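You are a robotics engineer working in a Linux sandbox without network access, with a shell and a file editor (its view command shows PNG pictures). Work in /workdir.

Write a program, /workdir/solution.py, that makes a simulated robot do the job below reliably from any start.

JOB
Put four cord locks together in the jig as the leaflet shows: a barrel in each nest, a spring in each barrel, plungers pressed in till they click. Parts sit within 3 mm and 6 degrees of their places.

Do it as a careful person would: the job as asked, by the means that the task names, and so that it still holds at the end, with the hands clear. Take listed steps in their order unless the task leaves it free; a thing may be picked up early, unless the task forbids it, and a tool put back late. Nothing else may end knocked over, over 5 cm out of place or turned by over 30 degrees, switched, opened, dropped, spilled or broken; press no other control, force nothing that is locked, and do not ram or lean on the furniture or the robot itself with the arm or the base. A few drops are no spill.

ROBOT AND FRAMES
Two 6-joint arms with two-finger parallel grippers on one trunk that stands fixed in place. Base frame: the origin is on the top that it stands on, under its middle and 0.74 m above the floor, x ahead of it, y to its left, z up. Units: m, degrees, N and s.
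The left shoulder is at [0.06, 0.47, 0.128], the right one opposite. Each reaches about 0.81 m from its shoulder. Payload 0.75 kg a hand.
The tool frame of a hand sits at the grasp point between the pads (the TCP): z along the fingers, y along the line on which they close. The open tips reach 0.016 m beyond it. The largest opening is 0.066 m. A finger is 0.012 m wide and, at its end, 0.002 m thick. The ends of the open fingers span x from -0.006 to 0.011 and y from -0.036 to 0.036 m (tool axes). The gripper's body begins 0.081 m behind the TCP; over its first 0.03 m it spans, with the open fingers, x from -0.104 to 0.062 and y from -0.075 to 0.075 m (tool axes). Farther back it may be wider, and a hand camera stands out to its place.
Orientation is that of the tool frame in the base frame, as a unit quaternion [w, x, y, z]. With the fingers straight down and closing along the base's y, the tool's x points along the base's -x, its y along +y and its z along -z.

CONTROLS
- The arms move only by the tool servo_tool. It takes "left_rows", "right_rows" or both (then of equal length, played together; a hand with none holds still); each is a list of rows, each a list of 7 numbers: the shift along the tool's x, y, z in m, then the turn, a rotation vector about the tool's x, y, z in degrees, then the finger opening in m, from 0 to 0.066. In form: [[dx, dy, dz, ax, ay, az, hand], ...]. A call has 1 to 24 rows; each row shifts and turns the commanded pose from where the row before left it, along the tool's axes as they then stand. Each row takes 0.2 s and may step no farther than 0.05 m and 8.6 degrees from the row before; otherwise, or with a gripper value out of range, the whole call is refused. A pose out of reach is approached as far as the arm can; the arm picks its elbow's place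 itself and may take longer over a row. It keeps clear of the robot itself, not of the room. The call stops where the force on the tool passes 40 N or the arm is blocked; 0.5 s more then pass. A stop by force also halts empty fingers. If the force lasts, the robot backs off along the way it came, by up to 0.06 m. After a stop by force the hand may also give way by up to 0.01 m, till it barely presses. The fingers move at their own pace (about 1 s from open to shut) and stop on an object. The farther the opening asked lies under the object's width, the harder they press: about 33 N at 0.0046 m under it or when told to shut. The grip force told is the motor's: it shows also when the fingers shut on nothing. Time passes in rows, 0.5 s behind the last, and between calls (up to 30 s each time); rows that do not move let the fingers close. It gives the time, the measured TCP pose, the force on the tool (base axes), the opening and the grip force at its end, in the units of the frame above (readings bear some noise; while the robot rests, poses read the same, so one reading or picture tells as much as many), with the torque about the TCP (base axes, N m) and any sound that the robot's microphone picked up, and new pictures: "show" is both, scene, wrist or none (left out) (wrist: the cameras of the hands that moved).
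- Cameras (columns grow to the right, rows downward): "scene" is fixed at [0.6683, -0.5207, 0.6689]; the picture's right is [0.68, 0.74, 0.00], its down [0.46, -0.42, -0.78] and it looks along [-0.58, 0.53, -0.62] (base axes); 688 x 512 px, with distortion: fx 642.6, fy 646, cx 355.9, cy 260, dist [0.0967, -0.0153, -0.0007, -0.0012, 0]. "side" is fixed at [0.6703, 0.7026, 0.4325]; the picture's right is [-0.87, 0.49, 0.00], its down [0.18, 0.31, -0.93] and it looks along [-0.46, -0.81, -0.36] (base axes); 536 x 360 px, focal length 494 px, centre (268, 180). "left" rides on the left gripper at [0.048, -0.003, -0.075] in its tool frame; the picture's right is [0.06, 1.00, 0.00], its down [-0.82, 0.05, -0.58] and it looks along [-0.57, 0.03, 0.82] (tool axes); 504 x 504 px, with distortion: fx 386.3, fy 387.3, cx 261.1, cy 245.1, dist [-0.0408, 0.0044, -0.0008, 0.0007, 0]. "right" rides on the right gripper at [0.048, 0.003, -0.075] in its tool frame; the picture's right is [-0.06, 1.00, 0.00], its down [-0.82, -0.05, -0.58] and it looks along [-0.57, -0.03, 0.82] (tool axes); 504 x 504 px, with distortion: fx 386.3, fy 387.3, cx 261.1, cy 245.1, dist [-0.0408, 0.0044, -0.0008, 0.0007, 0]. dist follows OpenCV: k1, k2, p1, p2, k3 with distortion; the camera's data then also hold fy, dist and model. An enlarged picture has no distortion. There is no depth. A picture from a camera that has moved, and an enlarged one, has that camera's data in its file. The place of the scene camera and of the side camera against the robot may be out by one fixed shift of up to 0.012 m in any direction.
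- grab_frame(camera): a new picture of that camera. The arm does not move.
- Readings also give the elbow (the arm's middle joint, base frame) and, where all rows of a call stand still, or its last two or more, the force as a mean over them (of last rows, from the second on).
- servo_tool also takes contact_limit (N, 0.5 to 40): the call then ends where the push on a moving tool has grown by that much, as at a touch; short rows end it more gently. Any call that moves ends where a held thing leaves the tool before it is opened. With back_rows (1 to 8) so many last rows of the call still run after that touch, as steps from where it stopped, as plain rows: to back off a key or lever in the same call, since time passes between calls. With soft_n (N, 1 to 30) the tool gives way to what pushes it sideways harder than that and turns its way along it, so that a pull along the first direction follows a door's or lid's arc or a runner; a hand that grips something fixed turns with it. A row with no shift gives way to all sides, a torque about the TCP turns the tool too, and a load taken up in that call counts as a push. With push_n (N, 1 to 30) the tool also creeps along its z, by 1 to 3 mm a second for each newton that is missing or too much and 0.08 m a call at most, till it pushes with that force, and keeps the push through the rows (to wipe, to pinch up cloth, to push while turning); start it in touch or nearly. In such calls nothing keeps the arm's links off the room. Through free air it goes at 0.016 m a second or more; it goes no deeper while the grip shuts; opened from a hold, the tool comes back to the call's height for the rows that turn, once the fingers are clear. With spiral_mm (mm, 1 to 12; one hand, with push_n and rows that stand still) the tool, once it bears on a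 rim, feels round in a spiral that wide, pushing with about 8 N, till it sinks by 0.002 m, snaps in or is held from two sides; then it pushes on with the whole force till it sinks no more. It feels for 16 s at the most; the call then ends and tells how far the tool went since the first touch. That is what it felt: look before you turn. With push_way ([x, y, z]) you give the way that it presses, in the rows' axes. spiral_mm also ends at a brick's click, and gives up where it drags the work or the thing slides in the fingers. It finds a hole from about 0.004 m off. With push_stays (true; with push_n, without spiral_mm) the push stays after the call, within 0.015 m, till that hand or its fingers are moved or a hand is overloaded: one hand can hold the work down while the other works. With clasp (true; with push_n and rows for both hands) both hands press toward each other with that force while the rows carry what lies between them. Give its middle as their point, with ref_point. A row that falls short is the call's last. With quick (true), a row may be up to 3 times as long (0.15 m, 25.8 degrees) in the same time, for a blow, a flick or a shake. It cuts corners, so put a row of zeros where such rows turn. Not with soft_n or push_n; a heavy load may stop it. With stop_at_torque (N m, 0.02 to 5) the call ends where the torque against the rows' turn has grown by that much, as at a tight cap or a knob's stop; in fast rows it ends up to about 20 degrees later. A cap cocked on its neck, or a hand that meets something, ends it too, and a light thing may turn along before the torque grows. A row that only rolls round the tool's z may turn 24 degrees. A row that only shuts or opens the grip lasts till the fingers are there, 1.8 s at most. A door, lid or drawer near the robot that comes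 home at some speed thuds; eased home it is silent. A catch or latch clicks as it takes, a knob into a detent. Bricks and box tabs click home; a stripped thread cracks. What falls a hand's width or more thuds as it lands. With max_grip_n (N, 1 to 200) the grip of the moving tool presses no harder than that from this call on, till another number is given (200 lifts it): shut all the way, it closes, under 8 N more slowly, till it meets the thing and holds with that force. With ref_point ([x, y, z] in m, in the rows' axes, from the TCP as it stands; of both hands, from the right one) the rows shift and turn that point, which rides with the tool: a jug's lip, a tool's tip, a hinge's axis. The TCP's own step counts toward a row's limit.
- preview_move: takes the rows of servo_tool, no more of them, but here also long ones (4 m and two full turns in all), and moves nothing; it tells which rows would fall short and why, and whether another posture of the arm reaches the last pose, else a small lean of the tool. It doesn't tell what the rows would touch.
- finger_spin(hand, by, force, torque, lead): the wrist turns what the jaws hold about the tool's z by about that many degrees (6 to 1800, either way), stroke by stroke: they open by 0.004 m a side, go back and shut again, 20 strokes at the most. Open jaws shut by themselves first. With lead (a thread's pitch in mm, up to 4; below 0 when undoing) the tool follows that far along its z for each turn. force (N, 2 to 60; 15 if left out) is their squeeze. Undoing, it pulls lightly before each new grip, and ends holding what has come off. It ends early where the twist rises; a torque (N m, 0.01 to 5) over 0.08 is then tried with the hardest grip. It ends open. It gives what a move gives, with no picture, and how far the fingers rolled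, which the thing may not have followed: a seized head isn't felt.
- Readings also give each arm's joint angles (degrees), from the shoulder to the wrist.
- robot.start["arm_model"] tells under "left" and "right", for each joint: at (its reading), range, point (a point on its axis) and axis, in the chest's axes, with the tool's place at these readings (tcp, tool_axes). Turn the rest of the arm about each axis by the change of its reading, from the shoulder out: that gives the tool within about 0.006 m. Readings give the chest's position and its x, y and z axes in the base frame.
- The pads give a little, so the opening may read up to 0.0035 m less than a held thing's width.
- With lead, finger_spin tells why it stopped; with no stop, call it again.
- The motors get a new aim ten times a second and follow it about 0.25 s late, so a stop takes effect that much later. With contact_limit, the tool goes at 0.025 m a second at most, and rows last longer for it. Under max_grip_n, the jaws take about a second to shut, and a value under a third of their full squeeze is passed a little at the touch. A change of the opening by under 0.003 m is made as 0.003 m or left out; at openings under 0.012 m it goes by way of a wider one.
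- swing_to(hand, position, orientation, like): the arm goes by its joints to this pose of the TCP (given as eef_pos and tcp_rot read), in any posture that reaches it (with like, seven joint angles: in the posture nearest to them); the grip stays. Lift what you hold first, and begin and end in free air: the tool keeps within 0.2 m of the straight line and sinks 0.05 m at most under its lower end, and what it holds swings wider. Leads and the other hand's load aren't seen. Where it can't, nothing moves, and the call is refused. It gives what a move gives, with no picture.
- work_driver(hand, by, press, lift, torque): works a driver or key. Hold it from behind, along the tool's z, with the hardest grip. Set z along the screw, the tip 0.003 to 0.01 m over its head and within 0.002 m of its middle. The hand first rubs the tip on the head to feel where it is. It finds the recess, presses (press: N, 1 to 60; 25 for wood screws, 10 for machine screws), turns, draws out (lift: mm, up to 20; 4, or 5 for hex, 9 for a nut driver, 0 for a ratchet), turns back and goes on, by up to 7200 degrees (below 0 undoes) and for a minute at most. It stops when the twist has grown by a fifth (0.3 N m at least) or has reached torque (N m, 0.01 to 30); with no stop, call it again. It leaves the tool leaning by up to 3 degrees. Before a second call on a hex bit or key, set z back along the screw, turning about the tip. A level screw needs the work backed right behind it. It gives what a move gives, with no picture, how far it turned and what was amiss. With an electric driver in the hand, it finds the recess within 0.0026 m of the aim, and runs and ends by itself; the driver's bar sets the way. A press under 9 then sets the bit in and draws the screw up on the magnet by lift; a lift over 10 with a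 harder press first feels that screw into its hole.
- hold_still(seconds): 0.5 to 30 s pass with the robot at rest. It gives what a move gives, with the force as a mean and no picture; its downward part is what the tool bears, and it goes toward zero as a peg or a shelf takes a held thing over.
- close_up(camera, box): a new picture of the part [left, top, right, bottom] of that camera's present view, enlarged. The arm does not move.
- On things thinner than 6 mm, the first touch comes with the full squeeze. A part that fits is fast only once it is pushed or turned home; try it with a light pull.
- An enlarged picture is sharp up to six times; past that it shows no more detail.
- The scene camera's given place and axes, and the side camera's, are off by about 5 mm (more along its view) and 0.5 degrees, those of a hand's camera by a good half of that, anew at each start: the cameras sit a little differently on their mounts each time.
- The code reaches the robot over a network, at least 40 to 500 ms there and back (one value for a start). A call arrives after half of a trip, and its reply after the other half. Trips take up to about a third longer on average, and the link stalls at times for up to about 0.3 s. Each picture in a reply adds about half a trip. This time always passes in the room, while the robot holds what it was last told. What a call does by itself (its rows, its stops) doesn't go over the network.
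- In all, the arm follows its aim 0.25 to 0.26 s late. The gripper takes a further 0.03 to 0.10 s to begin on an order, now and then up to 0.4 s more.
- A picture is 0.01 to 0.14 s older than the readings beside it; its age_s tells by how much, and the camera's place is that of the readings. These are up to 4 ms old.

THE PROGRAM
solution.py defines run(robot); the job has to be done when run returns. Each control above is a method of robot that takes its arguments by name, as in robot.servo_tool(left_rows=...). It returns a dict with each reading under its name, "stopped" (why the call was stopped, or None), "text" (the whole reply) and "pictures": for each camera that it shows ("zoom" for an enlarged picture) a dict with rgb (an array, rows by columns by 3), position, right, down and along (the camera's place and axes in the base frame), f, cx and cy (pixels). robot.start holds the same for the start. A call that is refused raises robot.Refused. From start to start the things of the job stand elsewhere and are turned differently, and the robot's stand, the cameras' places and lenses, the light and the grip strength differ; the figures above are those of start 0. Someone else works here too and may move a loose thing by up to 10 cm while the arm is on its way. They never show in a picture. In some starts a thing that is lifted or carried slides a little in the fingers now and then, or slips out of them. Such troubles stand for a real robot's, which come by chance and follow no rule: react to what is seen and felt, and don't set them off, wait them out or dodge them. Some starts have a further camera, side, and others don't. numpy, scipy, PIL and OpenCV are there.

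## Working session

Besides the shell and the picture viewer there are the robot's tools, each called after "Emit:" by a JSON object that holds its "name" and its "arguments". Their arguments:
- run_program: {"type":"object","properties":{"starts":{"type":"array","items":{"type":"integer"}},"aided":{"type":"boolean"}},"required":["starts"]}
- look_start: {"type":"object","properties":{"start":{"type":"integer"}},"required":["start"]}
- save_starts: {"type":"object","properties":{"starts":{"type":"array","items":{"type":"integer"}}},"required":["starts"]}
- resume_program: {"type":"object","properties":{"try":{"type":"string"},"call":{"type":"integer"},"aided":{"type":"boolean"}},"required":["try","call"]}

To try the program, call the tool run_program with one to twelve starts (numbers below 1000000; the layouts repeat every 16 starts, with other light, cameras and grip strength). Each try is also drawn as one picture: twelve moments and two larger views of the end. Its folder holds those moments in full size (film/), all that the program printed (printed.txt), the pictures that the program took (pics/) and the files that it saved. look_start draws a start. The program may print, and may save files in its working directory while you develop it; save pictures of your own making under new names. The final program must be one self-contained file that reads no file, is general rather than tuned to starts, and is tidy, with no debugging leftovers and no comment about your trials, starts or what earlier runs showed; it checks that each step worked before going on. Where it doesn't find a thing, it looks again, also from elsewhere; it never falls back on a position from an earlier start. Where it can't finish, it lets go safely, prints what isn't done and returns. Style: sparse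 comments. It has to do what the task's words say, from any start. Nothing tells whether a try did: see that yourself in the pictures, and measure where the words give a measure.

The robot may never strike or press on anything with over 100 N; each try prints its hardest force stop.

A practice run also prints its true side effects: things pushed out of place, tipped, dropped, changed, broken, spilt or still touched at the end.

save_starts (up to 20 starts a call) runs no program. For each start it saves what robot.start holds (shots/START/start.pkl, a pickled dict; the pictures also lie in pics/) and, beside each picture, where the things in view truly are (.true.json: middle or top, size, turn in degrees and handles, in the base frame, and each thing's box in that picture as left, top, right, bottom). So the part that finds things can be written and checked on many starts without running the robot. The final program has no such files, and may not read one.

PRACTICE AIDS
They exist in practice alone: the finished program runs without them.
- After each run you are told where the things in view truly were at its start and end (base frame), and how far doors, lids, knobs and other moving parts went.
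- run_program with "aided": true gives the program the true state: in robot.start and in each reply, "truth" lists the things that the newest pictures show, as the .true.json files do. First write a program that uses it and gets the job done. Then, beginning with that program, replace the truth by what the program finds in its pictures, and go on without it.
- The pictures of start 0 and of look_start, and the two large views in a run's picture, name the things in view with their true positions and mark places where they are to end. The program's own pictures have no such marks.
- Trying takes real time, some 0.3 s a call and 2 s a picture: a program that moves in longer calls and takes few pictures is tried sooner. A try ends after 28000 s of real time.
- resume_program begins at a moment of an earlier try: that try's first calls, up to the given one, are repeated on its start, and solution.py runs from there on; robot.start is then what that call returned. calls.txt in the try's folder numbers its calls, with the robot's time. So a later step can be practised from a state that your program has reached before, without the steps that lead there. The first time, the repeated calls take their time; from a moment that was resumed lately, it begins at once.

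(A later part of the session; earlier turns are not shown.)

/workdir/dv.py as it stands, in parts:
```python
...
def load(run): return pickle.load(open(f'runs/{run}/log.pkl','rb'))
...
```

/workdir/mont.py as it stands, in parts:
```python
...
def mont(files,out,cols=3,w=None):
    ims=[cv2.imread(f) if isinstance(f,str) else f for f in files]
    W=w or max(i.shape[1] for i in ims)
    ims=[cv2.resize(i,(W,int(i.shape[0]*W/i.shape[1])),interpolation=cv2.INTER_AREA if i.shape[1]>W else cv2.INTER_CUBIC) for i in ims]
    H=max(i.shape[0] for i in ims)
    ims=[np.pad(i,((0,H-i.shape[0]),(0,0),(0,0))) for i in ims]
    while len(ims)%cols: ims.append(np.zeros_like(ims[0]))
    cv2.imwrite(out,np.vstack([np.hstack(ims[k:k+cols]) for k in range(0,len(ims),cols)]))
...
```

```bash
cd /workdir && cat src/*.py
```

```text
"""Assembles four cord locks in the jig: barrels, then springs, then plungers.

The arms' readings are only roughly right, so every grasp and every insertion is steered by
the hand camera: shape models are fitted to the edges in its picture, which gives the part and
its target in one frame.
"""
import itertools

import cv2
import numpy as np
from scipy import ndimage
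from scipy.spatial.transform import Rotation

MM = 0.001
DEG = np.pi / 180
UP = np.array([0.0, 0.0, 1.0])


# ---------------------------------------------------------------- poses

def pose(position=(0, 0, 0), rotation=None):
    T = np.eye(4)
    T[:3, 3] = position
    if rotation is not None:
        T[:3, :3] = rotation
    return T


def turn(vector):
    return Rotation.from_rotvec(vector).as_matrix()


def rotvec(R):
    return Rotation.from_matrix(R[:3, :3]).as_rotvec()


def upright(x, y, z=0.0, yaw=0.0):
    return pose((x, y, z), turn(UP * yaw))


def inv(T):
    return pose(-T[:3, :3].T @ T[:3, 3], T[:3, :3].T)


def apply(T, points):
    return np.asarray(points) @ T[:3, :3].T + T[:3, 3]


def twist(T):
    return np.r_[T[:3, 3], rotvec(T)]


def untwist(v):
    return pose(v[:3], turn(v[3:]))


def shifted(T, shift):
    return pose(T[:3, 3] + shift, T[:3, :3])


def between(A, B, share):
    return pose(A[:3, 3] + share * (B[:3, 3] - A[:3, 3]), A[:3, :3] @ turn(share * rotvec(inv(A) @ B)))


def yaw_of(T):
    return np.arctan2(T[1, 0] - T[0, 1], T[0, 0] + T[1, 1])


def lean_of(T):
    return np.arccos(np.clip(T[2, 2], -1, 1))


def norm(v):
    return np.linalg.norm(v, axis=-1)


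def unit(v):
    return v / np.maximum(norm(v), 1e-12)[..., None]


# ---------------------------------------------------------------- shapes

class Shape:
    """A skin over rounded rectangles (half x, half y, corner radius, z; mm), listed from the outside in."""

    def __init__(self, rings, steps=3, creases=()):
        rings = np.array(rings, float) * MM
        quarter = np.repeat(np.arange(4), steps + 1)
        angle = (quarter + np.tile(np.linspace(0, 1, steps + 1), 4)) * np.pi / 2
        side = np.array([(1, 1), (-1, 1), (-1, -1), (1, -1)])[quarter]
        grid = np.array([np.c_[side * (hx - r + 1e-6, hy - r + 1e-6) + r * np.c_[np.cos(angle), np.sin(angle)],
                               np.full(len(angle), z)] for hx, hy, r, z in rings])
        ahead = np.roll(grid, -1, axis=1)
        quads = np.stack([grid[:-1], ahead[:-1], ahead[1:], grid[1:]], axis=2)
        normals = unit(np.cross(quads[:, :, 2] - quads[:, :, 0], quads[:, :, 3] - quads[:, :, 1]))
        closed = np.concatenate([np.broadcast_to(-UP, normals[:1].shape), normals,
                                 np.broadcast_to(UP, normals[:1].shape)])
        crease = np.zeros(grid.shape[:2], bool)
        crease[list(creases)] = True
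        self.vertices = grid.reshape(-1, 3)
        self.quads, self.normals = quads.reshape(-1, 4, 3), normals.reshape(-1, 3)
        self.start = np.concatenate([grid, grid[:-1]]).reshape(-1, 3)
        self.end = np.concatenate([ahead, grid[1:]]).reshape(-1, 3)
        self.faces = np.stack([np.concatenate([closed[:-1], np.roll(normals, 1, axis=1)]).reshape(-1, 3),
                               np.concatenate([closed[1:], normals]).reshape(-1, 3)], axis=1)
        self.crease = np.r_[crease.ravel(), np.zeros(len(self.normals), bool)]
        hx, hy, _, z = rings[-1]
        self.quads = np.concatenate([self.quads, [[(hx, hy, z), (-hx, hy, z), (-hx, -hy, z), (hx, -hy, z)]]])
        self.normals = np.concatenate([self.normals, [UP]])
        self.middle = (self.vertices.min(0) + self.vertices.max(0)) / 2

    def edges(self, eye):
        """Indices of the outlines and creases that face the eye."""
        facing = np.einsum('nkj,nj->nk', self.faces, eye - self.start) > 0
        outline = facing[:, 0] != facing[:, 1]
        return np.flatnonzero(outline | (self.crease & facing.all(1)))

    def hides(self, points, eye):
        front = np.einsum('nj,nj->n', self.normals, eye - self.quads[:, 0]) > 0
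        quads, normals = self.quads[front], self.normals[front]
        rays = unit(eye - points)
        reach = (np.einsum('nj,nj->n', normals, quads[:, 0]) - points @ normals.T) / (rays @ normals.T + 1e-12)
        hit = reach > 0.3 * MM
        for k in range(4):
            inward = np.cross(normals, quads[:, (k + 1) % 4] - quads[:, k])
            hit &= points @ inward.T + reach * (rays @ inward.T) >= np.einsum('nj,nj->n', inward, quads[:, k])
        return hit.any(1)


# ---------------------------------------------------------------- pictures

class View:
    """One picture with its lens; `pose` is the camera's place as the robot reads it."""

    def __init__(self, picture):
        self.rgb = np.asarray(picture['rgb'], np.uint8)
        self.pose = pose(picture['position'], Rotation.from_matrix(
            np.array([picture['right'], picture['down'], picture['along']]).T).as_matrix())
        self.f = np.array([picture['f'], picture.get('fy', picture['f'])], float)
        self.centre = np.array([picture['cx'], picture['cy']], float) - 0.5
        self.dist = np.array(picture.get('dist', np.zeros(5)), float)
        self.size = np.array(self.rgb.shape[1::-1])
        self.tone = cv2.GaussianBlur(np.log(self.rgb.astype(np.float32) + 20), (0, 0), 0.6)
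        self.blind = np.zeros(self.rgb.shape[:2], np.uint8)

    def project(self, points):
        """Pixels of points given in the camera's frame."""
        x, y = np.clip(points[:, :2] / np.maximum(points[:, 2:], 1e-4), -1.6, 1.6).T
        k1, k2, p1, p2, k3 = self.dist
        r2 = x * x + y * y
        gain = 1 + r2 * (k1 + r2 * (k2 + r2 * k3))
        return np.c_[x * gain + 2 * p1 * x * y + p2 * (r2 + 2 * x * x),
                     y * gain + 2 * p2 * x * y + p1 * (r2 + 2 * y * y)] * self.f + self.centre

    def rays(self, pixels):
        matrix = np.array([[self.f[0], 0, self.centre[0]], [0, self.f[1], self.centre[1]], [0, 0, 1]])
        flat = cv2.undistortPoints(np.array(pixels, float).reshape(-1, 1, 2), matrix, self.dist)[:, 0]
        return np.c_[flat, np.ones(len(flat))]

    def sees(self, pixels, margin=3):
        inside = ((pixels >= margin) & (pixels <= self.size - 1 - margin)).all(1)
        col, row = np.clip(np.round(pixels).astype(int), 0, self.size - 1).T
        return inside & (self.blind[row, col] == 0)


def sample(image, pixels):
    pixels = pixels.astype(np.float32)
    return cv2.remap(image, pixels[..., 0], pixels[..., 1], cv2.INTER_LINEAR, borderMode=cv2.BORDER_REPLICATE)


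class Outline:
    """Points on the visible edges of a rigid group [(shape, place in the group)] standing at T in the camera."""

    def __init__(self, view, group, T, others=(), spacing=4.0):
        points, along, edge = [], [], []
        for number, (shape, place) in enumerate(group):
            ids = shape.edges(inv(T @ place)[:3, 3])
            start, end = apply(place, shape.start[ids]), apply(place, shape.end[ids])
            length = norm(view.project(apply(T, end)) - view.project(apply(T, start)))
            count = np.minimum(np.round(length / spacing + 0.2), 60).astype(int)
            which = np.repeat(np.arange(len(ids)), count)
            share = (np.arange(len(which)) - np.repeat(np.cumsum(count) - count, count) + 0.5) / count[which]
            points.append(start[which] + share[:, None] * (end - start)[which])
            along.append(unit(end - start)[which])
            edge.append(ids[which] + 10000 * number)
        points, along, edge = np.concatenate(points), np.concatenate(along), np.concatenate(edge)
        seen = apply(T, points)
        keep = view.sees(view.project(seen)) & (seen[:, 2] > 0.02)
        for shape, at in [(shape, T @ place) for shape, place in group] + list(others):
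            pixels, cover = view.project(seen), view.project(apply(at, shape.vertices))
            near = keep & ((pixels >= cover.min(0) - 1) & (pixels <= cover.max(0) + 1)).all(1)
            if near.any():
                keep[near] = ~shape.hides(apply(inv(at), seen[near]), inv(at)[:3, 3])
        self.view, self.points, self.along, self.edge = view, points[keep], along[keep], edge[keep]

    def pixels(self, T):
        return self.view.project(apply(T, self.points))

    def normals(self, T):
        step = unit(self.view.project(apply(T, self.points + self.along * 1e-4)) - self.pixels(T))
        return np.c_[step[:, 1], -step[:, 0]]

    def slopes(self, T, offsets):
        """Contrast across each point at the given offsets, averaged with its neighbours on the same edge."""
        pixels, normals = self.pixels(T), self.normals(T)
        spots = pixels[:, None] + offsets[None, :, None] * normals[:, None]
        slope = sample(self.view.tone, spots + 0.7 * normals[:, None]) - \
            sample(self.view.tone, spots - 0.7 * normals[:, None])
        total, count = slope.copy(), np.ones(len(slope))
        for k in (-2, -1, 1, 2):
            same = np.roll(self.edge, k) == self.edge
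            total[same] += np.roll(slope, k, axis=0)[same]
            count += same
        return norm(total) / count[:, None]

    def jacobian(self, T):
        pixels, normals = self.pixels(T), self.normals(T)
        return np.stack([np.einsum('nj,nj->n', self.pixels(T @ untwist(step)) - pixels, normals)
                         for step in np.eye(6) * 1e-5], axis=1) / 1e-5

    def misses(self, T, reach):
        """For each point the offset to the likeliest edge in the picture, and how clear that edge is."""
        offsets = np.arange(-reach - 1, reach + 1.01, 0.5)
        slope = self.slopes(T, offsets)
        inner = slope[:, 1:-1]
        peak = (inner >= slope[:, :-2]) & (inner > slope[:, 2:])
        worth = peak * inner / (inner + 0.15) * np.exp(-0.5 * (offsets[1:-1] / (0.6 * reach)) ** 2)
        best = worth.argmax(1) + 1
        low, mid, high = (slope[np.arange(len(slope)), best + k] for k in (-1, 0, 1))
        miss = offsets[best] + 0.25 * np.clip((high - low) / np.maximum(2 * mid - low - high, 1e-6), -2, 2)
        return miss, (worth.max(1) > 0) * mid ** 2 / (mid ** 2 + 0.06 ** 2)


class Fit:
    """Moves a group from T until its edges lie on the picture's. `spread` tells how far T may be off."""

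    def __init__(self, view, group, T, spread, others=(), reaches=(8, 6, 4, 3, 2, 2), prior=None):
        prior = T if prior is None else prior
        stiffness = np.diag(np.asarray(spread, float) ** -2)
        self.T, self.support, self.count, self.sigma = T, 0.0, 0, np.asarray(spread, float)
        for reach in reaches:
            outline = Outline(view, group, T, others)
            if len(outline.points) < 12:
                return
            miss, clear = outline.misses(T, reach)
            J, off, step = outline.jacobian(T), twist(inv(prior) @ T), np.zeros(6)
            for width in np.linspace(0.6, 0.25, 5) * reach:
                weight = clear / (1 + ((miss - J @ step) / width) ** 2) ** 2 / (0.6 * reach) ** 2
                normal = J.T @ (J * weight[:, None]) + stiffness
                step = np.linalg.solve(normal, J.T @ (weight * miss) - stiffness @ off)
            T = T @ untwist(step)
        self.T, self.count, self.sigma = T, len(miss), np.sqrt(np.diag(np.linalg.inv(normal)))
        self.support = float(np.mean(clear * np.exp(-0.5 * ((miss - J @ step) / 0.7) ** 2)))


def search(view, group, T, spread, others=(), radius=20, keep=3, prior=None):
    """Slides the outline over the picture, fits from the best few places and returns the best fit."""
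    outline = Outline(view, group, T, others)
    if len(outline.points) < 12:
        return Fit(view, group, T, spread, others)
    pixels, normals = outline.pixels(T), outline.normals(T)
    low = np.maximum(pixels.min(0) - radius - 6, 0).astype(int)
    high = np.minimum(pixels.max(0) + radius + 7, view.size).astype(int)
    tone = view.tone[low[1]:high[1], low[0]:high[0]]
    dx, dy = (cv2.Sobel(tone, cv2.CV_32F, *order, scale=1.4 / 8) for order in ((1, 0), (0, 1)))
    way = np.round(np.arctan2(normals[:, 1], normals[:, 0]) / (np.pi / 8)).astype(int) % 8
    score = np.zeros((2 * radius + 1,) * 2, np.float32)
    for k in np.unique(way):
        slope = norm(dx * np.cos(k * np.pi / 8) + dy * np.sin(k * np.pi / 8)).astype(np.float32)
        clear = slope ** 2 / (slope ** 2 + 0.08 ** 2) * (view.blind[low[1]:high[1], low[0]:high[0]] == 0)
        clear = np.pad(cv2.GaussianBlur(clear, (0, 0), 1.2) - cv2.GaussianBlur(clear, (0, 0), 5), radius)
        for col, row in np.round(pixels[way == k] - low).astype(int):
            score += clear[row:row + 2 * radius + 1, col:col + 2 * radius + 1]
    rows, cols = np.nonzero(score == ndimage.maximum_filter(score, 7))
    depth = apply(T, outline.points)[:, 2].mean()
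    fits = []
    for k in np.argsort(-score[rows, cols])[:keep]:
        if score[rows[k], cols[k]] > 0.6 * score.max() or not fits:
            shift = np.r_[(np.array([cols[k], rows[k]]) - radius) / view.f * depth, 0]
            fits.append(Fit(view, group, shifted(T, shift), spread, others, prior=T if prior is None else prior))
    return max(fits, key=lambda fit: fit.support)


# ---------------------------------------------------------------- kinematics

def about(axis, angle):
    c, s = np.cos(angle), np.sin(angle)
    return np.array([[c, 0, s], [0, 1, 0], [-s, 0, c]] if axis == 'y' else [[c, -s, 0], [s, c, 0], [0, 0, 1]])


class Chain:
    """Joints: heading, upper arm's lean, elbow, forearm roll, wrist pitch, wrist roll."""

    def __init__(self, model, chest):
        points = np.array(model['point'], float)
        self.shoulder = points[1] + chest
        self.upper, self.fore = norm(points[3] - points[1]), norm(points[5] - points[3])
        self.hand = norm(np.array(model['tcp']) - points[5])

    def links(self, q):
        """The elbow, the wrist and the tool's pose."""
        R = about('z', q[0]) @ about('y', q[1])
        elbow = self.shoulder + R[:, 2] * self.upper
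        R = R @ about('y', q[2])
        wrist = elbow + R[:, 2] * self.fore
        R = R @ about('z', q[3]) @ about('y', q[4]) @ about('z', q[5])
        return elbow, wrist, pose(wrist + R[:, 2] * self.hand, R)

    def forward(self, q):
        return self.links(q)[2]

    def inverse(self, T):
        """Joints for a pose; one that is out of reach gives a stretched elbow."""
        x, y, z = T[:3, 3] - T[:3, 2] * self.hand - self.shoulder
        out = np.hypot(x, y)
        bend = np.arccos(np.clip((out ** 2 + z ** 2 - self.upper ** 2 - self.fore ** 2)
                                 / (2 * self.upper * self.fore), -1, 1))
        lean = np.arctan2(out, z) - np.arctan2(self.fore * np.sin(bend), self.upper + self.fore * np.cos(bend))
        heading = np.arctan2(y, x)
        R = (about('z', heading) @ about('y', lean + bend)).T @ T[:3, :3]
        return np.array([heading, lean, bend, np.arctan2(R[1, 2], R[0, 2]), np.arccos(np.clip(R[2, 2], -1, 1)),
                         np.arctan2(R[2, 1], -R[2, 0])])
```

```bash
cd /workdir && cat dv.py devlib.py fitparts.py errmodel.py mont.py geo0.py
```

```text
from lib import *
import pickle
from mont import mont
np.set_printoptions(precision=2,suppress=True,linewidth=200)
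def load(run): return pickle.load(open(f'runs/{run}/log.pkl','rb'))
def draw(view,items,scale=2,box=None,label='',gamma=1.0):
    im=cv2.resize((255*(view.rgb[...,::-1]/255.)**gamma).astype(np.uint8),None,fx=scale,fy=scale,interpolation=cv2.INTER_CUBIC)
    allp=[]
    for it in items:
        o=Outline(view,it[0],it[1],it[2] if len(it)>2 else (),spacing=3)
        px=o.pixels(it[1]); allp.append(px)
        for u,v in (px+0.5)*scale-0.5: cv2.circle(im,(int(u*16),int(v*16)),12,it[3] if len(it)>3 else (0,0,255),-1,cv2.LINE_AA,4)
    if box=='auto':
        p=np.concatenate(allp); c=(p.min(0)+p.max(0))/2; h=(p.max(0)-p.min(0)).max()/2+15
        box=[max(0,c[0]-h),max(0,c[1]-h),c[0]+h,c[1]+h]
    if box is not None: im=im[int(box[1]*scale):int(box[3]*scale),int(box[0]*scale):int(box[2]*scale)].copy()
    cv2.putText(im,str(label),(5,22),0,0.7,(0,255,255),2)
    return im
import numpy as np, pickle
from scipy.spatial.transform import Rotation as Rot
np.set_printoptions(precision=2,suppress=True,linewidth=200)
def pose(r,h):
    q=r[h+'_tcp_rot']; return np.array(r[h+'_eef_pos']),Rot.from_quat([q[1],q[2],q[3],q[0]]).as_matrix()
def down(yaw,pitch=0,roll=0): return Rot.from_euler('ZYX',[yaw,pitch,roll],degrees=True).as_matrix()@np.diag([-1.,1,-1])
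def rows(p0,R0,p1,R1,op,step=0.03,n=None):
    rv=Rot.from_matrix(R0.T@R1).as_rotvec()
    n=n or int(max(1,np.ceil(np.linalg.norm(p1-p0)/step),np.ceil(np.degrees(np.linalg.norm(rv))/7)))
    out=[]
    for k in range(n):
        Rk=R0@Rot.from_rotvec(rv*k/n).as_matrix()
        out.append([float(v) for v in np.r_[Rk.T@(p1-p0)/n,np.degrees(rv)/n,op]])
    return out
class Dev:
    def __init__(s,robot):
        s.robot=robot; s.r=robot.start; s.c={h:pose(s.r,h) for h in ('left','right')}; s.log=[]; s.op={'left':0.066,'right':0.066}
    def go(s,h,p1,R1=None,op=None,tag='',n=None,still=0,**k):
        p1=np.array(p1,float); R1=s.c[h][1] if R1 is None else R1
        if op is not None: s.op[h]=op
        s.r=s.robot.servo_tool(**{h+'_rows':rows(*s.c[h],p1,R1,s.op[h],n=n)+[[0,0,0,0,0,0,s.op[h]]]*still},**k)
        s.c[h]=(p1,R1)
        s.log.append(dict(s.r,h=h,cmd=(p1,R1),tag=tag))
        if s.r['stopped']: print(tag,p1,s.r['stopped'])
        return s.r
    def zoom(s,cam,box,tag=''):
        r=s.robot.close_up(camera=cam,box=box); s.log.append(dict(r,h=cam,tag=tag,cmd=s.c.get(cam))); return r
    def save(s): pickle.dump((s.robot.start,s.log),open('log.pkl','wb'))
from dv import *
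import sys
st,log=load('004_start2')
things=st['truth']['things'] if isinstance(st['truth'],dict) else st['truth']
def shapefit(make,p,items,free,its=6,show=True):
    p=np.array(p,float)
    for it in range(its):
        data=[];reach=4 if it<its//2 else 2
        for x in items:
            G0=make(p); k=2 if x[1].f[0]>600 else 1
            x[2]=Fit(x[1],G0,x[2],[.01]*3+[.05]*3,reaches=(reach*k,reach*k)).T
            o=Outline(x[1],G0,x[2],spacing=2); miss,clear=o.misses(x[2],reach*k)
            num=o.edge//10000; eid=o.edge%10000
            def ends(G): return np.array([apply(G[n][1],[G[n][0].start[e],G[n][0].end[e]]) for n,e in zip(num,eid)])
            E=ends(G0); sh=norm(o.points-E[:,0])/norm(E[:,1]-E[:,0]); nn=o.normals(x[2]); px=o.pixels(x[2]); Js=[]
            for j in free:
                q=p.copy();q[j]+=0.01;E=ends(make(q)); Js.append(((x[1].project(apply(x[2],E[:,0]+sh[:,None]*(E[:,1]-E[:,0])))-px)*nn).sum(1)/0.01)
            Js=np.array(Js).T; Jp=o.jacobian(x[2]); w=np.sqrt(clear/(1+(miss/(0.4*reach*k))**2)**2)
            Q,_=np.linalg.qr(Jp*w[:,None]); A=Js*w[:,None]; b=miss*w
            data.append((A-Q@(Q.T@A),b-Q@(Q.T@b)))
        A=np.vstack([d[0] for d in data]+[np.eye(len(free))*2]);b=np.concatenate([d[1] for d in data]+[np.zeros(len(free))]); p[free]+=np.linalg.lstsq(A,b,rcond=None)[0]
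    print(p,np.sqrt(np.mean(b**2)))
    return p
def barrel(p):
    hx,hy,h,r,c,ix,iy,ic,ir,cb=p
    return [(Shape([(hx-cb,hy-cb,r-cb,0),(hx,hy,r,cb),(hx,hy,r,h-c),(hx-c,hy-c,r-c,h),(ix+ic,iy+ic,ir+ic,h),(ix,iy,ir,h-ic),(ix,iy,ir,14)],creases=(2,5)),np.eye(4))]
def plunger(p):
    hx,hy,h,r,c,cap,sx,sy,sr,cb=p
    return [(Shape([(sx-cb,sy-cb,max(sr-cb,0.1),0),(sx,sy,sr,cb),(sx,sy,sr,h-cap),(hx,hy,r,h-cap),(hx,hy,r,h-c),(hx-c,hy-c,r-c,h)],creases=(4,)),np.eye(4))]
def spring(p):
    r,h,w=p
    return [(Shape([(r,r,r,0.4),(r,r,r,h),(r-w,r-w,r-w,h),(r-w,r-w,r-w,0.4)],steps=5),np.eye(4))]
def collect(name,make,p,ids,E):
    items=[]
    for i in ids:
        v=View(list(log[i]['pictures'].values())[0])
        if TONE: v.tone=cv2.GaussianBlur(v.rgb.astype(np.float32)/TONE,(0,0),0.6)
        for t in things:
            if name in t['name']:
                T=inv(E@v.pose)@upright(*t['centre'][:2],0,t['yaw']*DEG)
                px=v.project(apply(T,make(p)[0][0].vertices))
                if not v.sees(px,8).all() or np.ptp(px,axis=0).min()<(30 if name!='spring' else 20): continue
                z=v.f[0]>600
                F=search(v,make(p),T,[.004]*3+[.02]*3,radius=70 if z else 25)
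                if F.support>(0.3 if z else 0.5): items.append([i,v,F.T,t,F.support])
    return items
def corr(tcp,dp,rot):
    R=turn(np.array(rot)*DEG); tcp=np.array(tcp)*MM
    return pose(tcp+np.array(dp)*MM-R@tcp,R)
ER=corr([110,-70,86],[10,-8,6],[-1,2.7,-0.3]); EL=corr([110,90,90],[5.7,-9,7.6],[-1.5,-0.4,-3.7])
if __name__=='__main__':
  for TONE in (0,90):
    ims=[]
    for name,make,p,ids,E,free in (('barrel',barrel,[12,10.5,32,3,0.6,8.8,7.3,1.1,1.5,0.6],[54,57,60,61,62,63,65],EL,[1,2,3,4,5,6,8]),
            ('plunger',plunger,[10.5,9,28,3,1.2,7,8.5,7,1.5,0.6],[31,32,33,34,36,37],ER,[1,3,4,5,6,7,8]),
            ('spring',spring,[6.5,16,1.0],[54,55,56,57,59],EL,[1,2])):
        items=collect(name,make,p,ids,E); print(name,[(x[0],round(x[4],2)) for x in items])
        shapefit(make,p,[x for x in items if x[1].f[0]>600],free)
        p=shapefit(make,p,[x for x in items if x[1].f[0]<600],free)
        p=shapefit(make,p,items,free)
        items.sort(key=lambda x:x[2][2,3]/x[1].f[0])
        ims+=[draw(x[1],[(make(p),x[2])],4 if x[1].f[0]<600 else 2,'auto',x[0],0.7) for x in items[:5]]
  mont(ims,'tmp/a.png',5,330)
from dv import *
from scipy.optimize import least_squares
st,log=load('004_start2')
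things=st['truth']['things'] if isinstance(st['truth'],dict) else st['truth']
def rp(r,h):
    q=r[h+'_tcp_rot']; return pose(r[h+'_eef_pos'],Rotation.from_quat([*q[1:],q[0]]).as_matrix())
MOUNT={}
for h in('left','right'):
    M=[twist(inv(rp(r,h))@View(r['pictures'][h]).pose) for r in log if h in r.get('pictures',{})]
    MOUNT[h]=untwist(np.mean(M,0)); print(h,np.mean(M,0)[:3]*1000,np.mean(M,0)[3:]/DEG,np.std(M,0)[:3]*1000,np.std(M,0)[3:]/DEG)
CH={h:Chain(st['arm_model'][h],np.array(st['chest position'])) for h in MOUNT}
def cam(h,p,read):
    ch=CH[h]; q=ch.inverse(read@inv(MOUNT[h])); e,w,T=ch.links(q)
    out=lambda x:np.hypot(*(x-ch.shoulder)[:2])
    d=p[:6].copy(); d[1]+=p[6]*(out(w)-0.4); d[2]+=p[7]*(out(w)-np.sin(q[1])*ch.upper-0.29)
    return ch.forward(q+d)@MOUNT[h]@untwist(p[8:14])
SIG=np.r_[np.ones(6)*2*DEG,3*DEG,3*DEG,np.ones(3)*0.002,np.ones(3)*0.3*DEG]
obs=[o for o in pickle.load(open('tmp/jigT2.pkl','rb')) if o[0] not in(4,5,23,40,41,49,50)]
def solve(extra=()):
    def res(x):
        P={'left':x[:14],'right':x[14:28]}; W=upright(*x[28:32]); r=[x[:14]/SIG,x[14:28]/SIG]
        for i,h,T,read,_ in obs: r.append(twist(inv(W)@cam(h,P[h],read)@T@upright(*(inv(T)@[0,0,.12,1])[:1],0)@inv(np.eye(4)))[:6]/np.r_[[.0004]*3,[.2*DEG]*3]-np.r_[(inv(T)@[0,0,.12,1])[0]/.0004,0,0,0,0,0])
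        for h,read,T,t in extra:
            X=cam(h,P[h],read)@T; r.append((apply(X,[0,0,.02])-[*t['centre'][:2],.02])/.001)
        return np.concatenate(r)
    s=least_squares(res,np.r_[np.zeros(28),.133,.036,.01,np.pi/2],loss='soft_l1',x_scale=np.r_[SIG,SIG,.01,.01,.01,.01]); x=s.x
    for k,h in enumerate(('left','right')): print(h,'dq',x[14*k:14*k+8]/DEG,'mount',x[14*k+8:14*k+11]*1000,x[14*k+11:14*k+14]/DEG)
    print('jig',x[28:31]*1000,x[31]/DEG,'rms',np.sqrt((s.fun[28:28+6*len(obs)].reshape(-1,6)**2).mean(0))*[.4,.4,.4,.2,.2,.2], s.fun[28+6*len(obs):].reshape(-1,3).std(0) if extra else '')
    return {'left':x[:14],'right':x[14:28]}
from fitparts import barrel,plunger,spring,shapefit
def collect(P,name,make,p,ids):
    items=[]
    for i in ids:
        v=View(list(log[i]['pictures'].values())[0]); h=log[i]['h']
        for t in things:
            if name in t['name']:
                T=inv(cam(h,P[h],v.pose))@upright(*t['centre'][:2],0,t['yaw']*DEG)
                px=v.project(apply(T,make(p)[0][0].vertices))
                if not v.sees(px,8).all() or np.ptp(px,axis=0).min()<(30 if name!='spring' else 20): continue
                z=v.f[0]>600
                F=search(v,make(p),T,[.004]*3+[.02]*3,radius=90 if z else 35)
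                if F.support>(0.3 if z else 0.45): items.append([i,v,F.T,t,F.support])
    return items
P=solve()
B=[12,10.5,32,3,0.6,8.8,7.3,1.1,1.5,0.6];PL=[10.5,9,28,3,1.5,8.5,8.4,6.8,2,0.6]
ib=collect(P,'barrel',barrel,B,[54,57,60,61,62,63,65]); ip=collect(P,'plunger',plunger,PL,[31,32,33,34,36,37])
ex=[(log[x[0]]['h'],x[1].pose,x[2],x[3]) for x in ib+ip]
for P in (P,solve(ex)):
    for (h,read,T,t),x in zip(ex,ib+ip):
        if x[2][2,3]<0.17:
            X=cam(h,P[h],read)@T; print(x[0],h,round(x[4],2),(apply(X,[0,0,.02])-[*t['centre'][:2],.02])*1000,rotvec(X@inv(upright(0,0,0,t['yaw']*DEG)))/DEG)
pickle.dump(P,open('tmp/P.pkl','wb'))
B=shapefit(barrel,B,[x for x in ib if x[1].f[0]>600],[1,3,4,5,6,8]);shapefit(barrel,B,ib,[1,3,4,5,6,8])
S=[6.2,16,1.0]; isp=collect(P,'spring',spring,S,[54,55,56,57,59])
ims=[draw(x[1],[(barrel(B),x[2])],4 if x[1].f[0]<600 else 2,'auto',x[0],0.7) for x in sorted(ib,key=lambda x:x[2][2,3]/x[1].f[0])[:5]]
for x in isp:
    h=log[x[0]]['h']; print('spring',x[0],x[4],(apply(cam(h,P[h],x[1].pose)@x[2],[0,0,.008])-x[3]['centre'])*1000)
ims+=[draw(x[1],[(spring(S),x[2])],4 if x[1].f[0]<600 else 2,'auto',x[0],0.7) for x in sorted(isp,key=lambda x:x[2][2,3]/x[1].f[0])[:5]]
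mont(ims,'tmp/a.png',5,330)
import sys,cv2,numpy as np
def mont(files,out,cols=3,w=None):
    ims=[cv2.imread(f) if isinstance(f,str) else f for f in files]
    W=w or max(i.shape[1] for i in ims)
    ims=[cv2.resize(i,(W,int(i.shape[0]*W/i.shape[1])),interpolation=cv2.INTER_AREA if i.shape[1]>W else cv2.INTER_CUBIC) for i in ims]
    H=max(i.shape[0] for i in ims)
    ims=[np.pad(i,((0,H-i.shape[0]),(0,0),(0,0))) for i in ims]
    while len(ims)%cols: ims.append(np.zeros_like(ims[0]))
    cv2.imwrite(out,np.vstack([np.hstack(ims[k:k+cols]) for k in range(0,len(ims),cols)]))
if __name__=='__main__':
    mont(sys.argv[4:],sys.argv[1],int(sys.argv[2]),int(sys.argv[3]) or None)
import pickle,json,numpy as np,cv2
np.set_printoptions(precision=3,suppress=True,linewidth=200)
def K(p): return np.array([[p['f'],0,p['cx']],[0,p.get('fy',p['f']),p['cy']],[0,0,1.]])
def R(p): return np.array([p['right'],p['down'],p['along']]).T
def proj(p,X):
    Xc=(np.asarray(X,float).reshape(-1,3)-p['position'])@R(p)
    return cv2.projectPoints(Xc,np.zeros(3),np.zeros(3),K(p),np.array(p.get('dist',np.zeros(5)),float))[0].reshape(-1,2)
def top(p,z=0.0,res=0.001):
    xs=np.arange(0.55,-0.35,-res); ys=np.arange(0.5,-0.5,-res)
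    X,Y=np.meshgrid(xs,ys,indexing='ij')
    uv=proj(p,np.c_[X.ravel(),Y.ravel(),np.full(X.size,z)]).reshape(*X.shape,2).astype(np.float32)
    return cv2.remap(p['rgb'][...,::-1],uv[...,0],uv[...,1],cv2.INTER_LINEAR)
if __name__=='__main__':
    from mont import mont
    ims=[]
    for i in range(16):
        d=pickle.load(open(f'shots/{i}/start.pkl','rb'))
        print(i,{k:(p.get('model'),p['f'],p['rgb'].shape[:2],np.round(p.get('dist',0),2)) for k,p in d['pictures'].items() if k!='right'})
        im=top(d['pictures']['scene'],0.015,0.002).copy()
        for x in np.arange(-0.3,0.55,0.1): cv2.line(im,(0,int((0.55-x)/0.002)),(500,int((0.55-x)/0.002)),(0,0,255) if abs(x)<1e-6 else (255,255,255),1)
        for y in np.arange(-0.4,0.5,0.1): cv2.line(im,(int((0.5-y)/0.002),0),(int((0.5-y)/0.002),500),(0,0,255) if abs(y)<1e-6 else (255,255,255),1)
        cv2.putText(im,str(i),(5,25),0,0.8,(0,255,255),2)
        ims.append(im)
    mont(ims,'tmp/a.png',4,400)
```

View /workdir/start0/pics/000_scene.png

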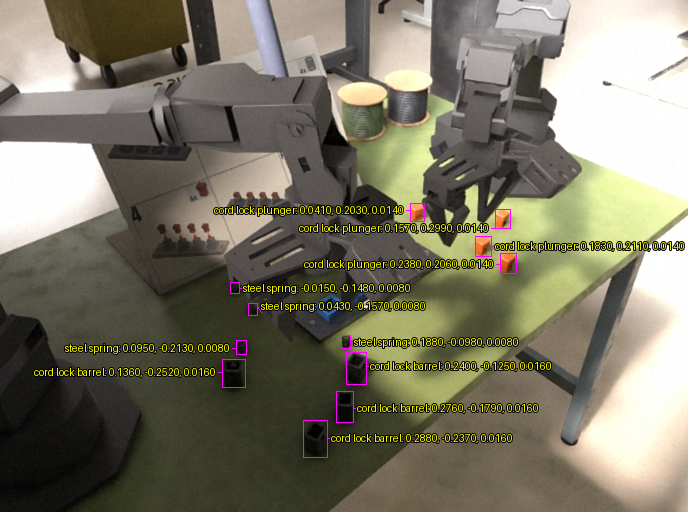

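```bash
cd /workdir && ls runs/004_start2 runs/004_start2/pics | head -150 | tr '\n' ' '; cat solution.py | tail -70; cat errs.py lags.py an1.py
```

```text
runs/004_start2: calls.txt film film.png log.pkl pics printed.txt solution.py  runs/004_start2/pics: 000_left.json 000_left.png 000_right.json 000_right.png 000_scene.json 000_scene.png 000_side.json 000_side.png 006_right.json 006_right.png 007_right.json 007_right.png 009_right.json 009_right.png 010_right.json 010_right.png 011_right.json 011_right.png 013_right.json 013_right.png 014_right.json 014_right.png 015_right.json 015_right.png 017_right.json 017_right.png 018_right.json 018_right.png 019_right.json 019_right.png 021_right.json 021_right.png 022_right.json 022_right.png 024_zoom.json 024_zoom.png 025_right.json 025_right.png 026_right.json 026_right.png 027_right.json 027_right.png 028_right.json 028_right.png 030_right.json 030_right.png 031_right.json 031_right.png 032_right.json 032_right.png 033_right.json 033_right.png 035_right.json 035_right.png 036_right.json 036_right.png 037_right.json 037_right.png 038_right.json 038_right.png 041_right.json 041_right.png 042_right.json 042_right.png 044_zoom.json 044_zoom.png 045_right.json 045_right.png 047_right.json 047_right.png 049_right.json 049_right.png 053_left.json 053_left.png 054_left.json 054_left.png 056_left.json 056_left.png 057_left.json 057_left.png 058_left.json 058_left.png 060_left.json 060_left.png 061_left.json 061_left.png 062_left.json 062_left.png 064_left.json 064_left.png 065_left.json 065_left.png 066_left.json 066_left.png 068_left.json 068_left.png 069_left.json 069_left.png 072_left.json 072_left.png 073_left.json 073_left.png 075_zoom.json 075_zoom.png 076_left.json 076_left.png 078_left.json 078_left.png 079_left.json 079_left.png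 081_left.json 081_left.png 082_zoom.json 082_zoom.png 083_left.json 083_left.png 085_left.json 085_left.png 087_left.json 087_left.png 088_left.json 088_left.png         R = R @ about('z', q[3]) @ about('y', q[4]) @ about('z', q[5])
        return elbow, wrist, pose(wrist + R[:, 2] * self.hand, R)

    def forward(self, q):
        return self.links(q)[2]

    def inverse(self, T):
        """Joints for a pose; one that is out of reach gives a stretched elbow."""
        x, y, z = T[:3, 3] - T[:3, 2] * self.hand - self.shoulder
        out = np.hypot(x, y)
        bend = np.arccos(np.clip((out ** 2 + z ** 2 - self.upper ** 2 - self.fore ** 2)
                                 / (2 * self.upper * self.fore), -1, 1))
        lean = np.arctan2(out, z) - np.arctan2(self.fore * np.sin(bend), self.upper + self.fore * np.cos(bend))
        heading = np.arctan2(y, x)
        R = (about('z', heading) @ about('y', lean + bend)).T @ T[:3, :3]
        return np.array([heading, lean, bend, np.arctan2(R[1, 2], R[0, 2]), np.arccos(np.clip(R[2, 2], -1, 1)),
                         np.arctan2(R[2, 1], -R[2, 0])])

import pickle
def rp(r,h):
    q=r[h+'_tcp_rot']; return pose(r[h+'_eef_pos'],Rotation.from_quat([*q[1:],q[0]]).as_matrix())
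DOWN=np.diag([-1.,1,-1])
class A:
    def __init__(s,robot,h):
        s.robot=robot;s.h=h;s.ch=Chain(robot.start['arm_model'][h],np.array(robot.start['chest position']))
        s.T=rp(robot.start,h);s.q=s.ch.inverse(s.T);s.qc=s.q.copy();s.log=[]
    def send(s,qs,tag=''):
        rows=[]
        for q in qs:
            T=s.ch.forward(q); d=twist(inv(s.T)@T)
            n=int(max(1,np.ceil(norm(d[:3])/0.04),np.ceil(norm(d[3:])/DEG/8)))
            T0=s.T
            for k in range(n):
                N=between(T0,T,(k+1)/n); d=twist(inv(s.T)@N); rows.append([*map(float,d[:3]),*map(float,d[3:]/DEG),0.04]); s.T=N
        for k in range(0,len(rows),24):
            r=s.robot.servo_tool(**{s.h+'_rows':rows[k:k+24]})
            if r['stopped'] or 'reach' in r['text']: print(tag,r['stopped'],[l for l in r['text'].split('\n') if 'reach' in l]); 
        q0=s.q; s.q=s.ch.inverse(rp(r,s.h)); s.qc=qs[-1]
        s.log.append(dict(tag=tag,q0=q0,q=s.q,qs=qs,F=r[s.h+'_ft_force'],t=r['time_s']))
    def line(s,q,n=6,tag=''): s.send([s.qc+(q-s.qc)*k/n for k in range(1,n+1)],tag)
def run(robot):
    arms={h:A(robot,h) for h in('left','right')}
    for h,a in arms.items():
        sg=1 if h=='left' else -1
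        a.line(a.ch.inverse(pose((0.33,0.47*sg,0.28),DOWN)),10)
    rng=np.random.default_rng(0)
    for h,a in arms.items():
        sg=1 if h=='left' else -1
        a.line(a.ch.inverse(pose((0.2,0.2*sg,0.24),DOWN)),10)
        for y in (0.23,0.12,-0.09,0.0):
            q=a.ch.inverse(pose((0.13,y*sg,0.13 if y!=0.23 else 0.11),DOWN)); a.line(q,8)
            w=np.array([1,2.5,1.5,1.5,1.5,1.5])*DEG*np.array([1,1,-1,1,1,1])
            lag={}
            for k in (1,-1,1,-1):
                a.send([a.qc+(q+k*w-a.qc)*j/3 for j in (1,2,3)]+[q+k*w],'wig'); lag[k]=a.qc-a.q
        L=np.array([np.minimum(lag[1],lag[-1]),np.maximum(lag[1],lag[-1])])
        for relax in (0,1):
          for trial in range(8):
            T=pose(np.array([0.13,0,0.13])+rng.uniform(-.004,.004,3),DOWN); qd=a.ch.inverse(T)
            for it in range(4):
                e=qd-a.q; s=(e>0).astype(int); act=np.abs(e)>np.array([.03,.03,.04,.1,.08,.15])*DEG
                l=L[s,np.arange(6)]; mid=L.mean(0)
                pre=np.where(act,a.q+l,a.q+mid if relax else a.qc); push=np.where(act,qd+l,pre)
                a.send([pre,push]+([push,push,np.where(act,qd,a.q)+mid] if relax else [push]),f'settle{relax}')
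                a.log[-1].update(qd=qd,it=it,act=act,push=push,L=L.copy(),err=twist(a.ch.forward(a.q))[:3]-T[:3,3])
                L[s[act],np.arange(6)[act]]+=0.7*(push-a.q-l)[act]
          for k in range(3): a.send([a.qc]*5,f'hold{relax}'); a.log[-1].update(err=twist(a.ch.forward(a.q))[:3]-T[:3,3])
        a.line(a.ch.inverse(pose((0.2,0.2*sg,0.24),DOWN)),8)
        a.line(a.ch.inverse(pose((0.33,0.47*sg,0.28),DOWN)),10)
    pickle.dump({h:a.log for h,a in arms.items()},open('log.pkl','wb'))
from dv import *
import time
st,log=load('004_start2')
n=Shape([(17.5,16,2.5,0),(17.5,16,2.5,11.6),(13.85,12.35,1.0,11.6),(12.35,10.85,0.2,10.1),(12.35,10.85,0.2,0)],creases=(1,3))
G=[(n,upright((k-1.5)*0.056,0)) for k in range(4)]
out=[]
W=upright(0.133,0.036,0.01,np.pi/2)
for i,T in pickle.load(open('tmp/jigT.pkl','rb')):
    r=log[i]; v=View(list(r['pictures'].values())[0]); f=v.rgb
    v.blind[...]=(f.max(2)<60)&(np.arange(504)[:,None]>150)&(r['tag']!='jigzoom'); v.blind=cv2.dilate(cv2.morphologyEx(v.blind,cv2.MORPH_OPEN,np.ones((21,21))),np.ones((9,9)))
    t=time.time(); F=search(v,G,T,[.02]*3+[.1]*3,radius=25)
    if i in(6,14,4): F=search(v,G,F.T,[.02]*3+[.1]*3,radius=25)
    h=r['h']
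    if h+'_eef_pos' not in r: continue
    true=W@inv(F.T); tcp=np.array(r[h+'_eef_pos'])
    E=true@inv(v.pose)
    print(i,h[0],r['tag'],'%.2f %3d'%(F.support,F.count),'tcp',(tcp*1000).round(1),'dp',((apply(E,tcp)-tcp)*1000).round(1),'rot',(rotvec(E)/DEG).round(2),'sig',(F.sigma[3:]/DEG).round(1)[:1])
    out.append((i,h,F.T,v.pose,r[h+'_joint angles']))
pickle.dump(out,open('tmp/jigT2.pkl','wb'))
from dv import *
import sys
st,log=load(sys.argv[1])
def rp(r,h):
    q=r[h+'_tcp_rot']; return pose(r[h+'_eef_pos'],Rotation.from_quat([*q[1:],q[0]]).as_matrix())
for h in sys.argv[2:]:
    ch=Chain(st['arm_model'][h],np.array(st['chest position'])); print(ch.shoulder*1000,ch.upper,ch.fore,ch.hand)
    prev=ch.inverse(rp(st,h))
    for i,r in enumerate(log[:40]):
        if r['h']!=h or h+'_eef_pos' not in r: continue
        q=ch.inverse(rp(r,h)); qc=ch.inverse(pose(*r['cmd']))
        print('%2d'%i,'q',' '.join('%4.0f'%x for x in q/DEG),'| move,lag',' '.join('%6.1f %5.2f |'%(a,b) for a,b in zip((q-prev)/DEG,(qc-q)/DEG)))
        prev=q
    print(q/DEG,r[h+'_joint angles'])
from dv import *
import glob,sys
for run in sorted(glob.glob(f'runs/{sys.argv[1]}_*')):
    L=pickle.load(open(run+'/log.pkl','rb'))
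    for h,log in L.items():
        print(run,h)
        w=[r for r in log if r['tag']=='wig']
        for k in range(0,len(w),4):
            a,b=[(r['qs'][-1]-r['q'])/DEG for r in w[k+2:k+4]]
            print('  lean %3.0f'%(w[k]['q'][1]/DEG),'lo',np.minimum(a,b),'hi',np.maximum(a,b))
        for tag in('settle0','settle1'):
            E=np.array([r['err'] for r in log if r['tag']==tag]).reshape(-1,4,3)*1000
            print('  ',tag,'rms xy',np.sqrt((E[...,:2]**2).sum(2).mean(0)),'z',np.sqrt((E[...,2]**2).mean(0)),'hold',E[-1,-1],*[r['err']*1000 for r in log if r['tag']=='hold'+tag[-1]][::2])
```

```bash
cd /workdir && python3 mont.py tmp/a.png 3 504 runs/003_start3/pics/003_right.png runs/003_start3/pics/065_right.png runs/003_start3/pics/067_right.png runs/004_start2/pics/022_right.png runs/004_start2/pics/083_left.png runs/004_start2/pics/042_right.png
```

```text
(no output)
```

View /workdir/tmp/a.png

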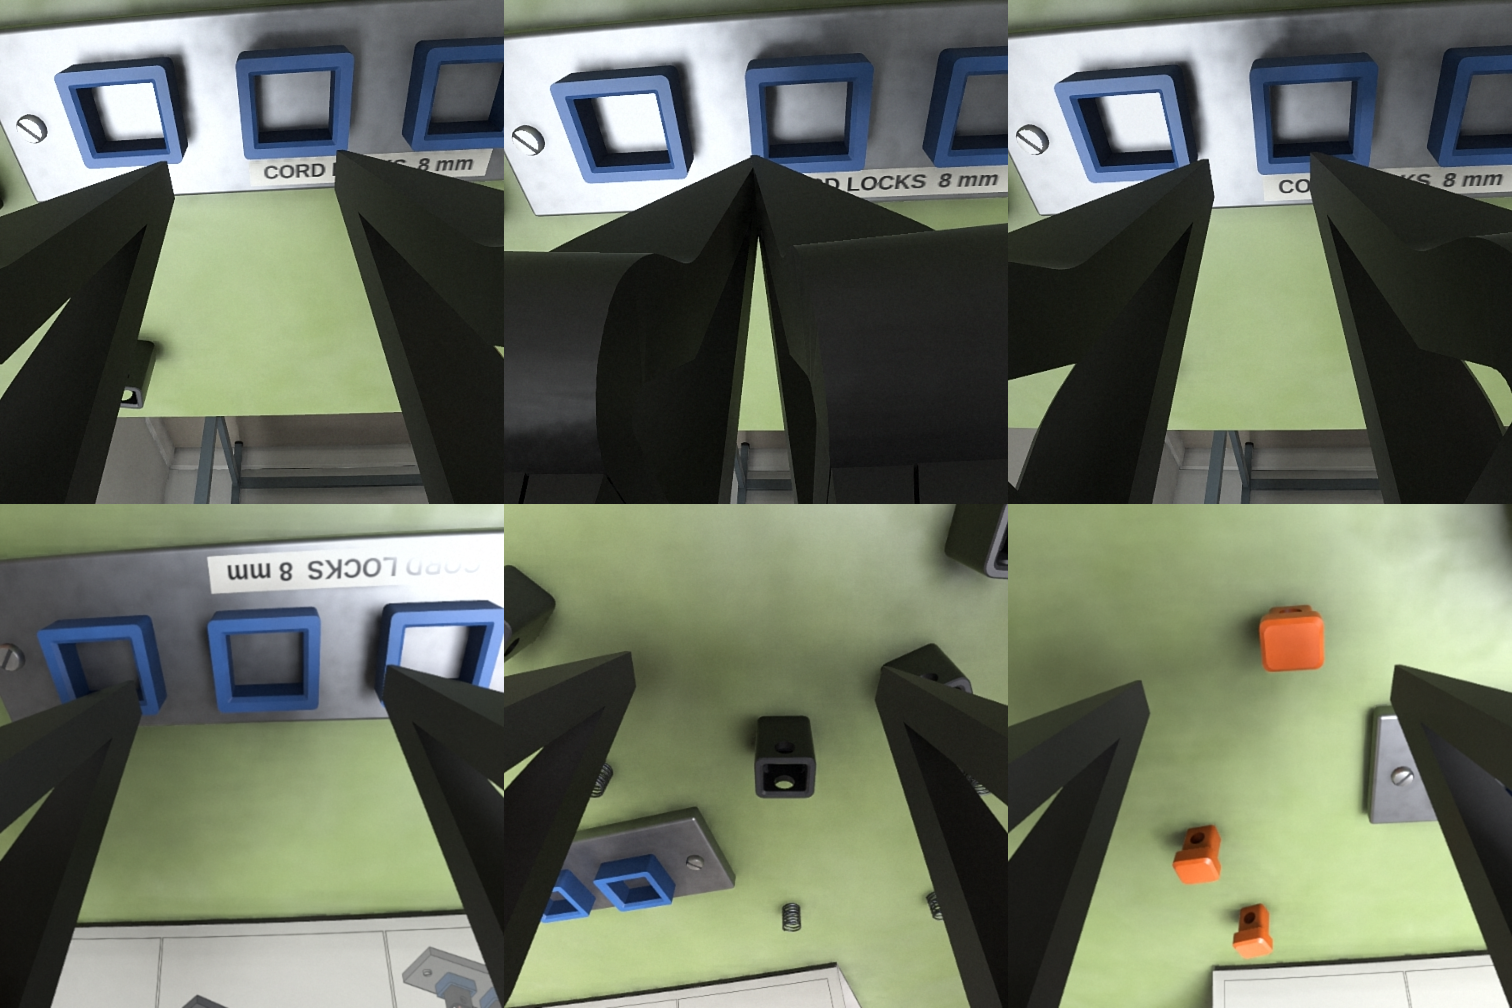

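```bash
cd /workdir && cat > tmp/t.py <<'E'
from dv import *
st,log=load('003_start3')
for i,r in enumerate(log):
    if r.get('pictures'): print(i,r['tag'],list(r['pictures']),r.get('right_opening'),r.get('right_gripper_force'),end=' | ')
print()
print(log[-1]['text'])
print({k:v for k,v in st['pictures']['right'].items() if k!='rgb'})
print(st['arm_model']['right'])
ims=[]
for i in range(16):
    d=pickle.load(open(f'shots/{i}/start.pkl','rb'))
    for h in ('left','right'): ims.append(d['pictures'][h]['rgb'][...,::-1])
    print(i,[ (d['pictures'][h]['f'],d['pictures'][h]['cx'],d['pictures'][h]['cy'],d['pictures'][h]['rgb'].shape[:2],d[h+'_opening']) for h in('left','right')])
mont(ims,'tmp/a.png',8,240)
E
PYTHONPATH=. python3 tmp/t.py
```

```text
Traceback (most recent call last):
  File "/workdir/tmp/t.py", line 1, in <module>
    from dv import *
  File "/workdir/dv.py", line 1, in <module>
    from lib import *
  File "/workdir/lib.py", line 9, in <module>
    import cv2
ModuleNotFoundError: No module named 'cv2'
```

View /workdir/tmp/a.png

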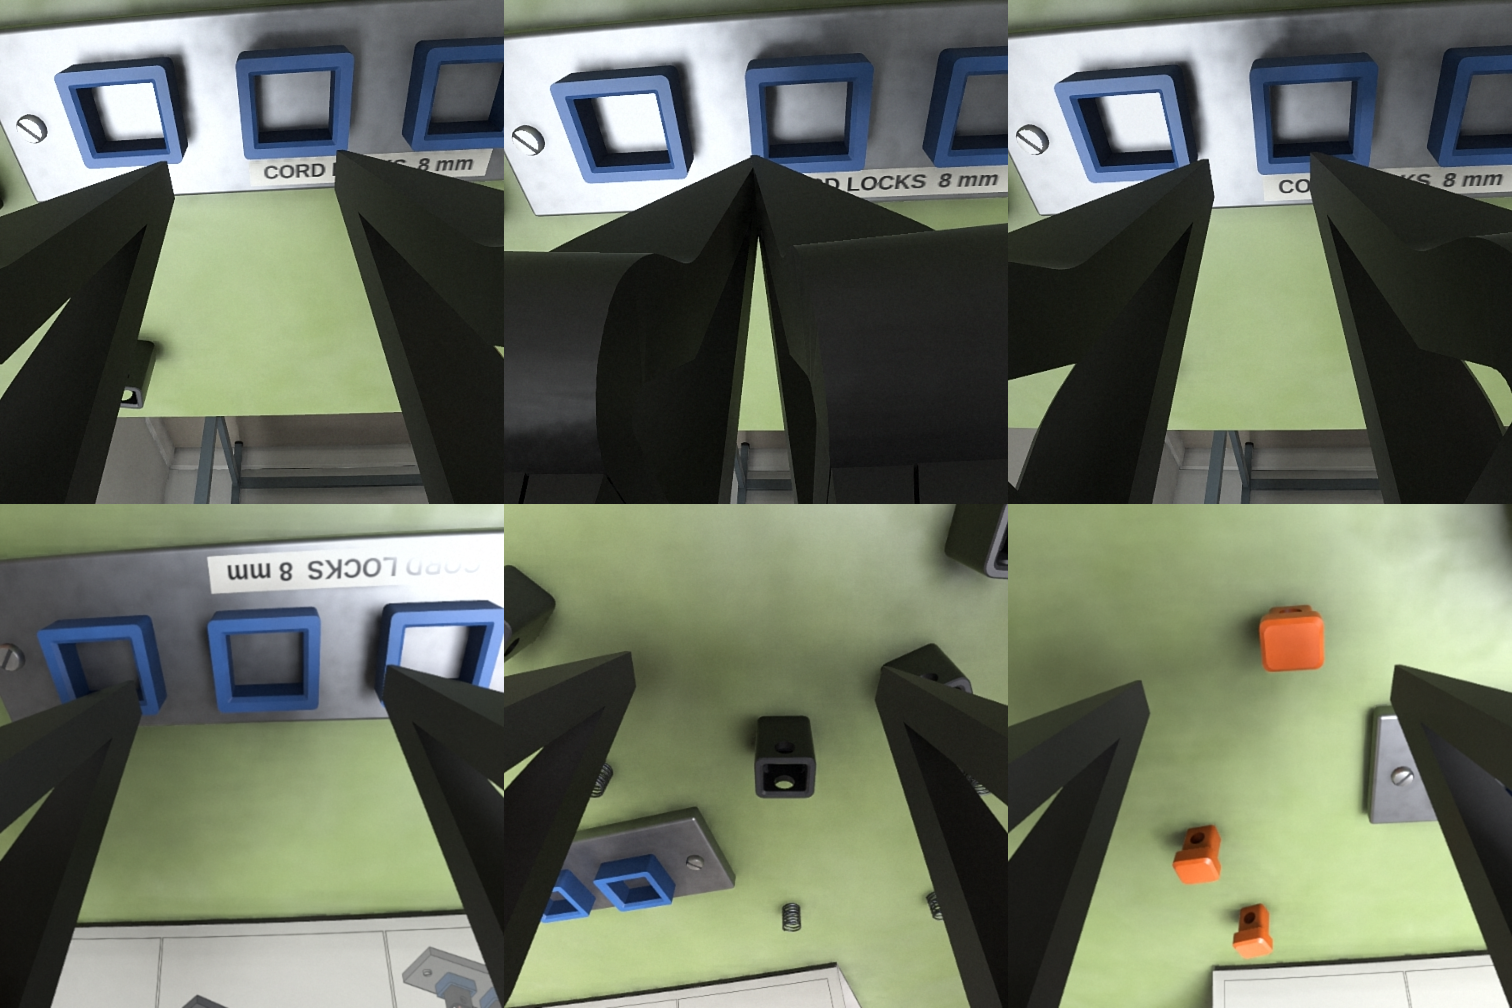

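```bash
cd /workdir && echo $PYTHONPATH && cat > py <<'E'
#!/bin/bash
PYTHONPATH=/workdir:$PYTHONPATH exec python3 "$@"
E
chmod +x py && ./py tmp/t.py
```

```text
  File "/workdir/tmp/t.py", line 2, in <module>
    st,log=load('003_start3')
    ^^^^^^
ValueError: too many values to unpack (expected 2)
```

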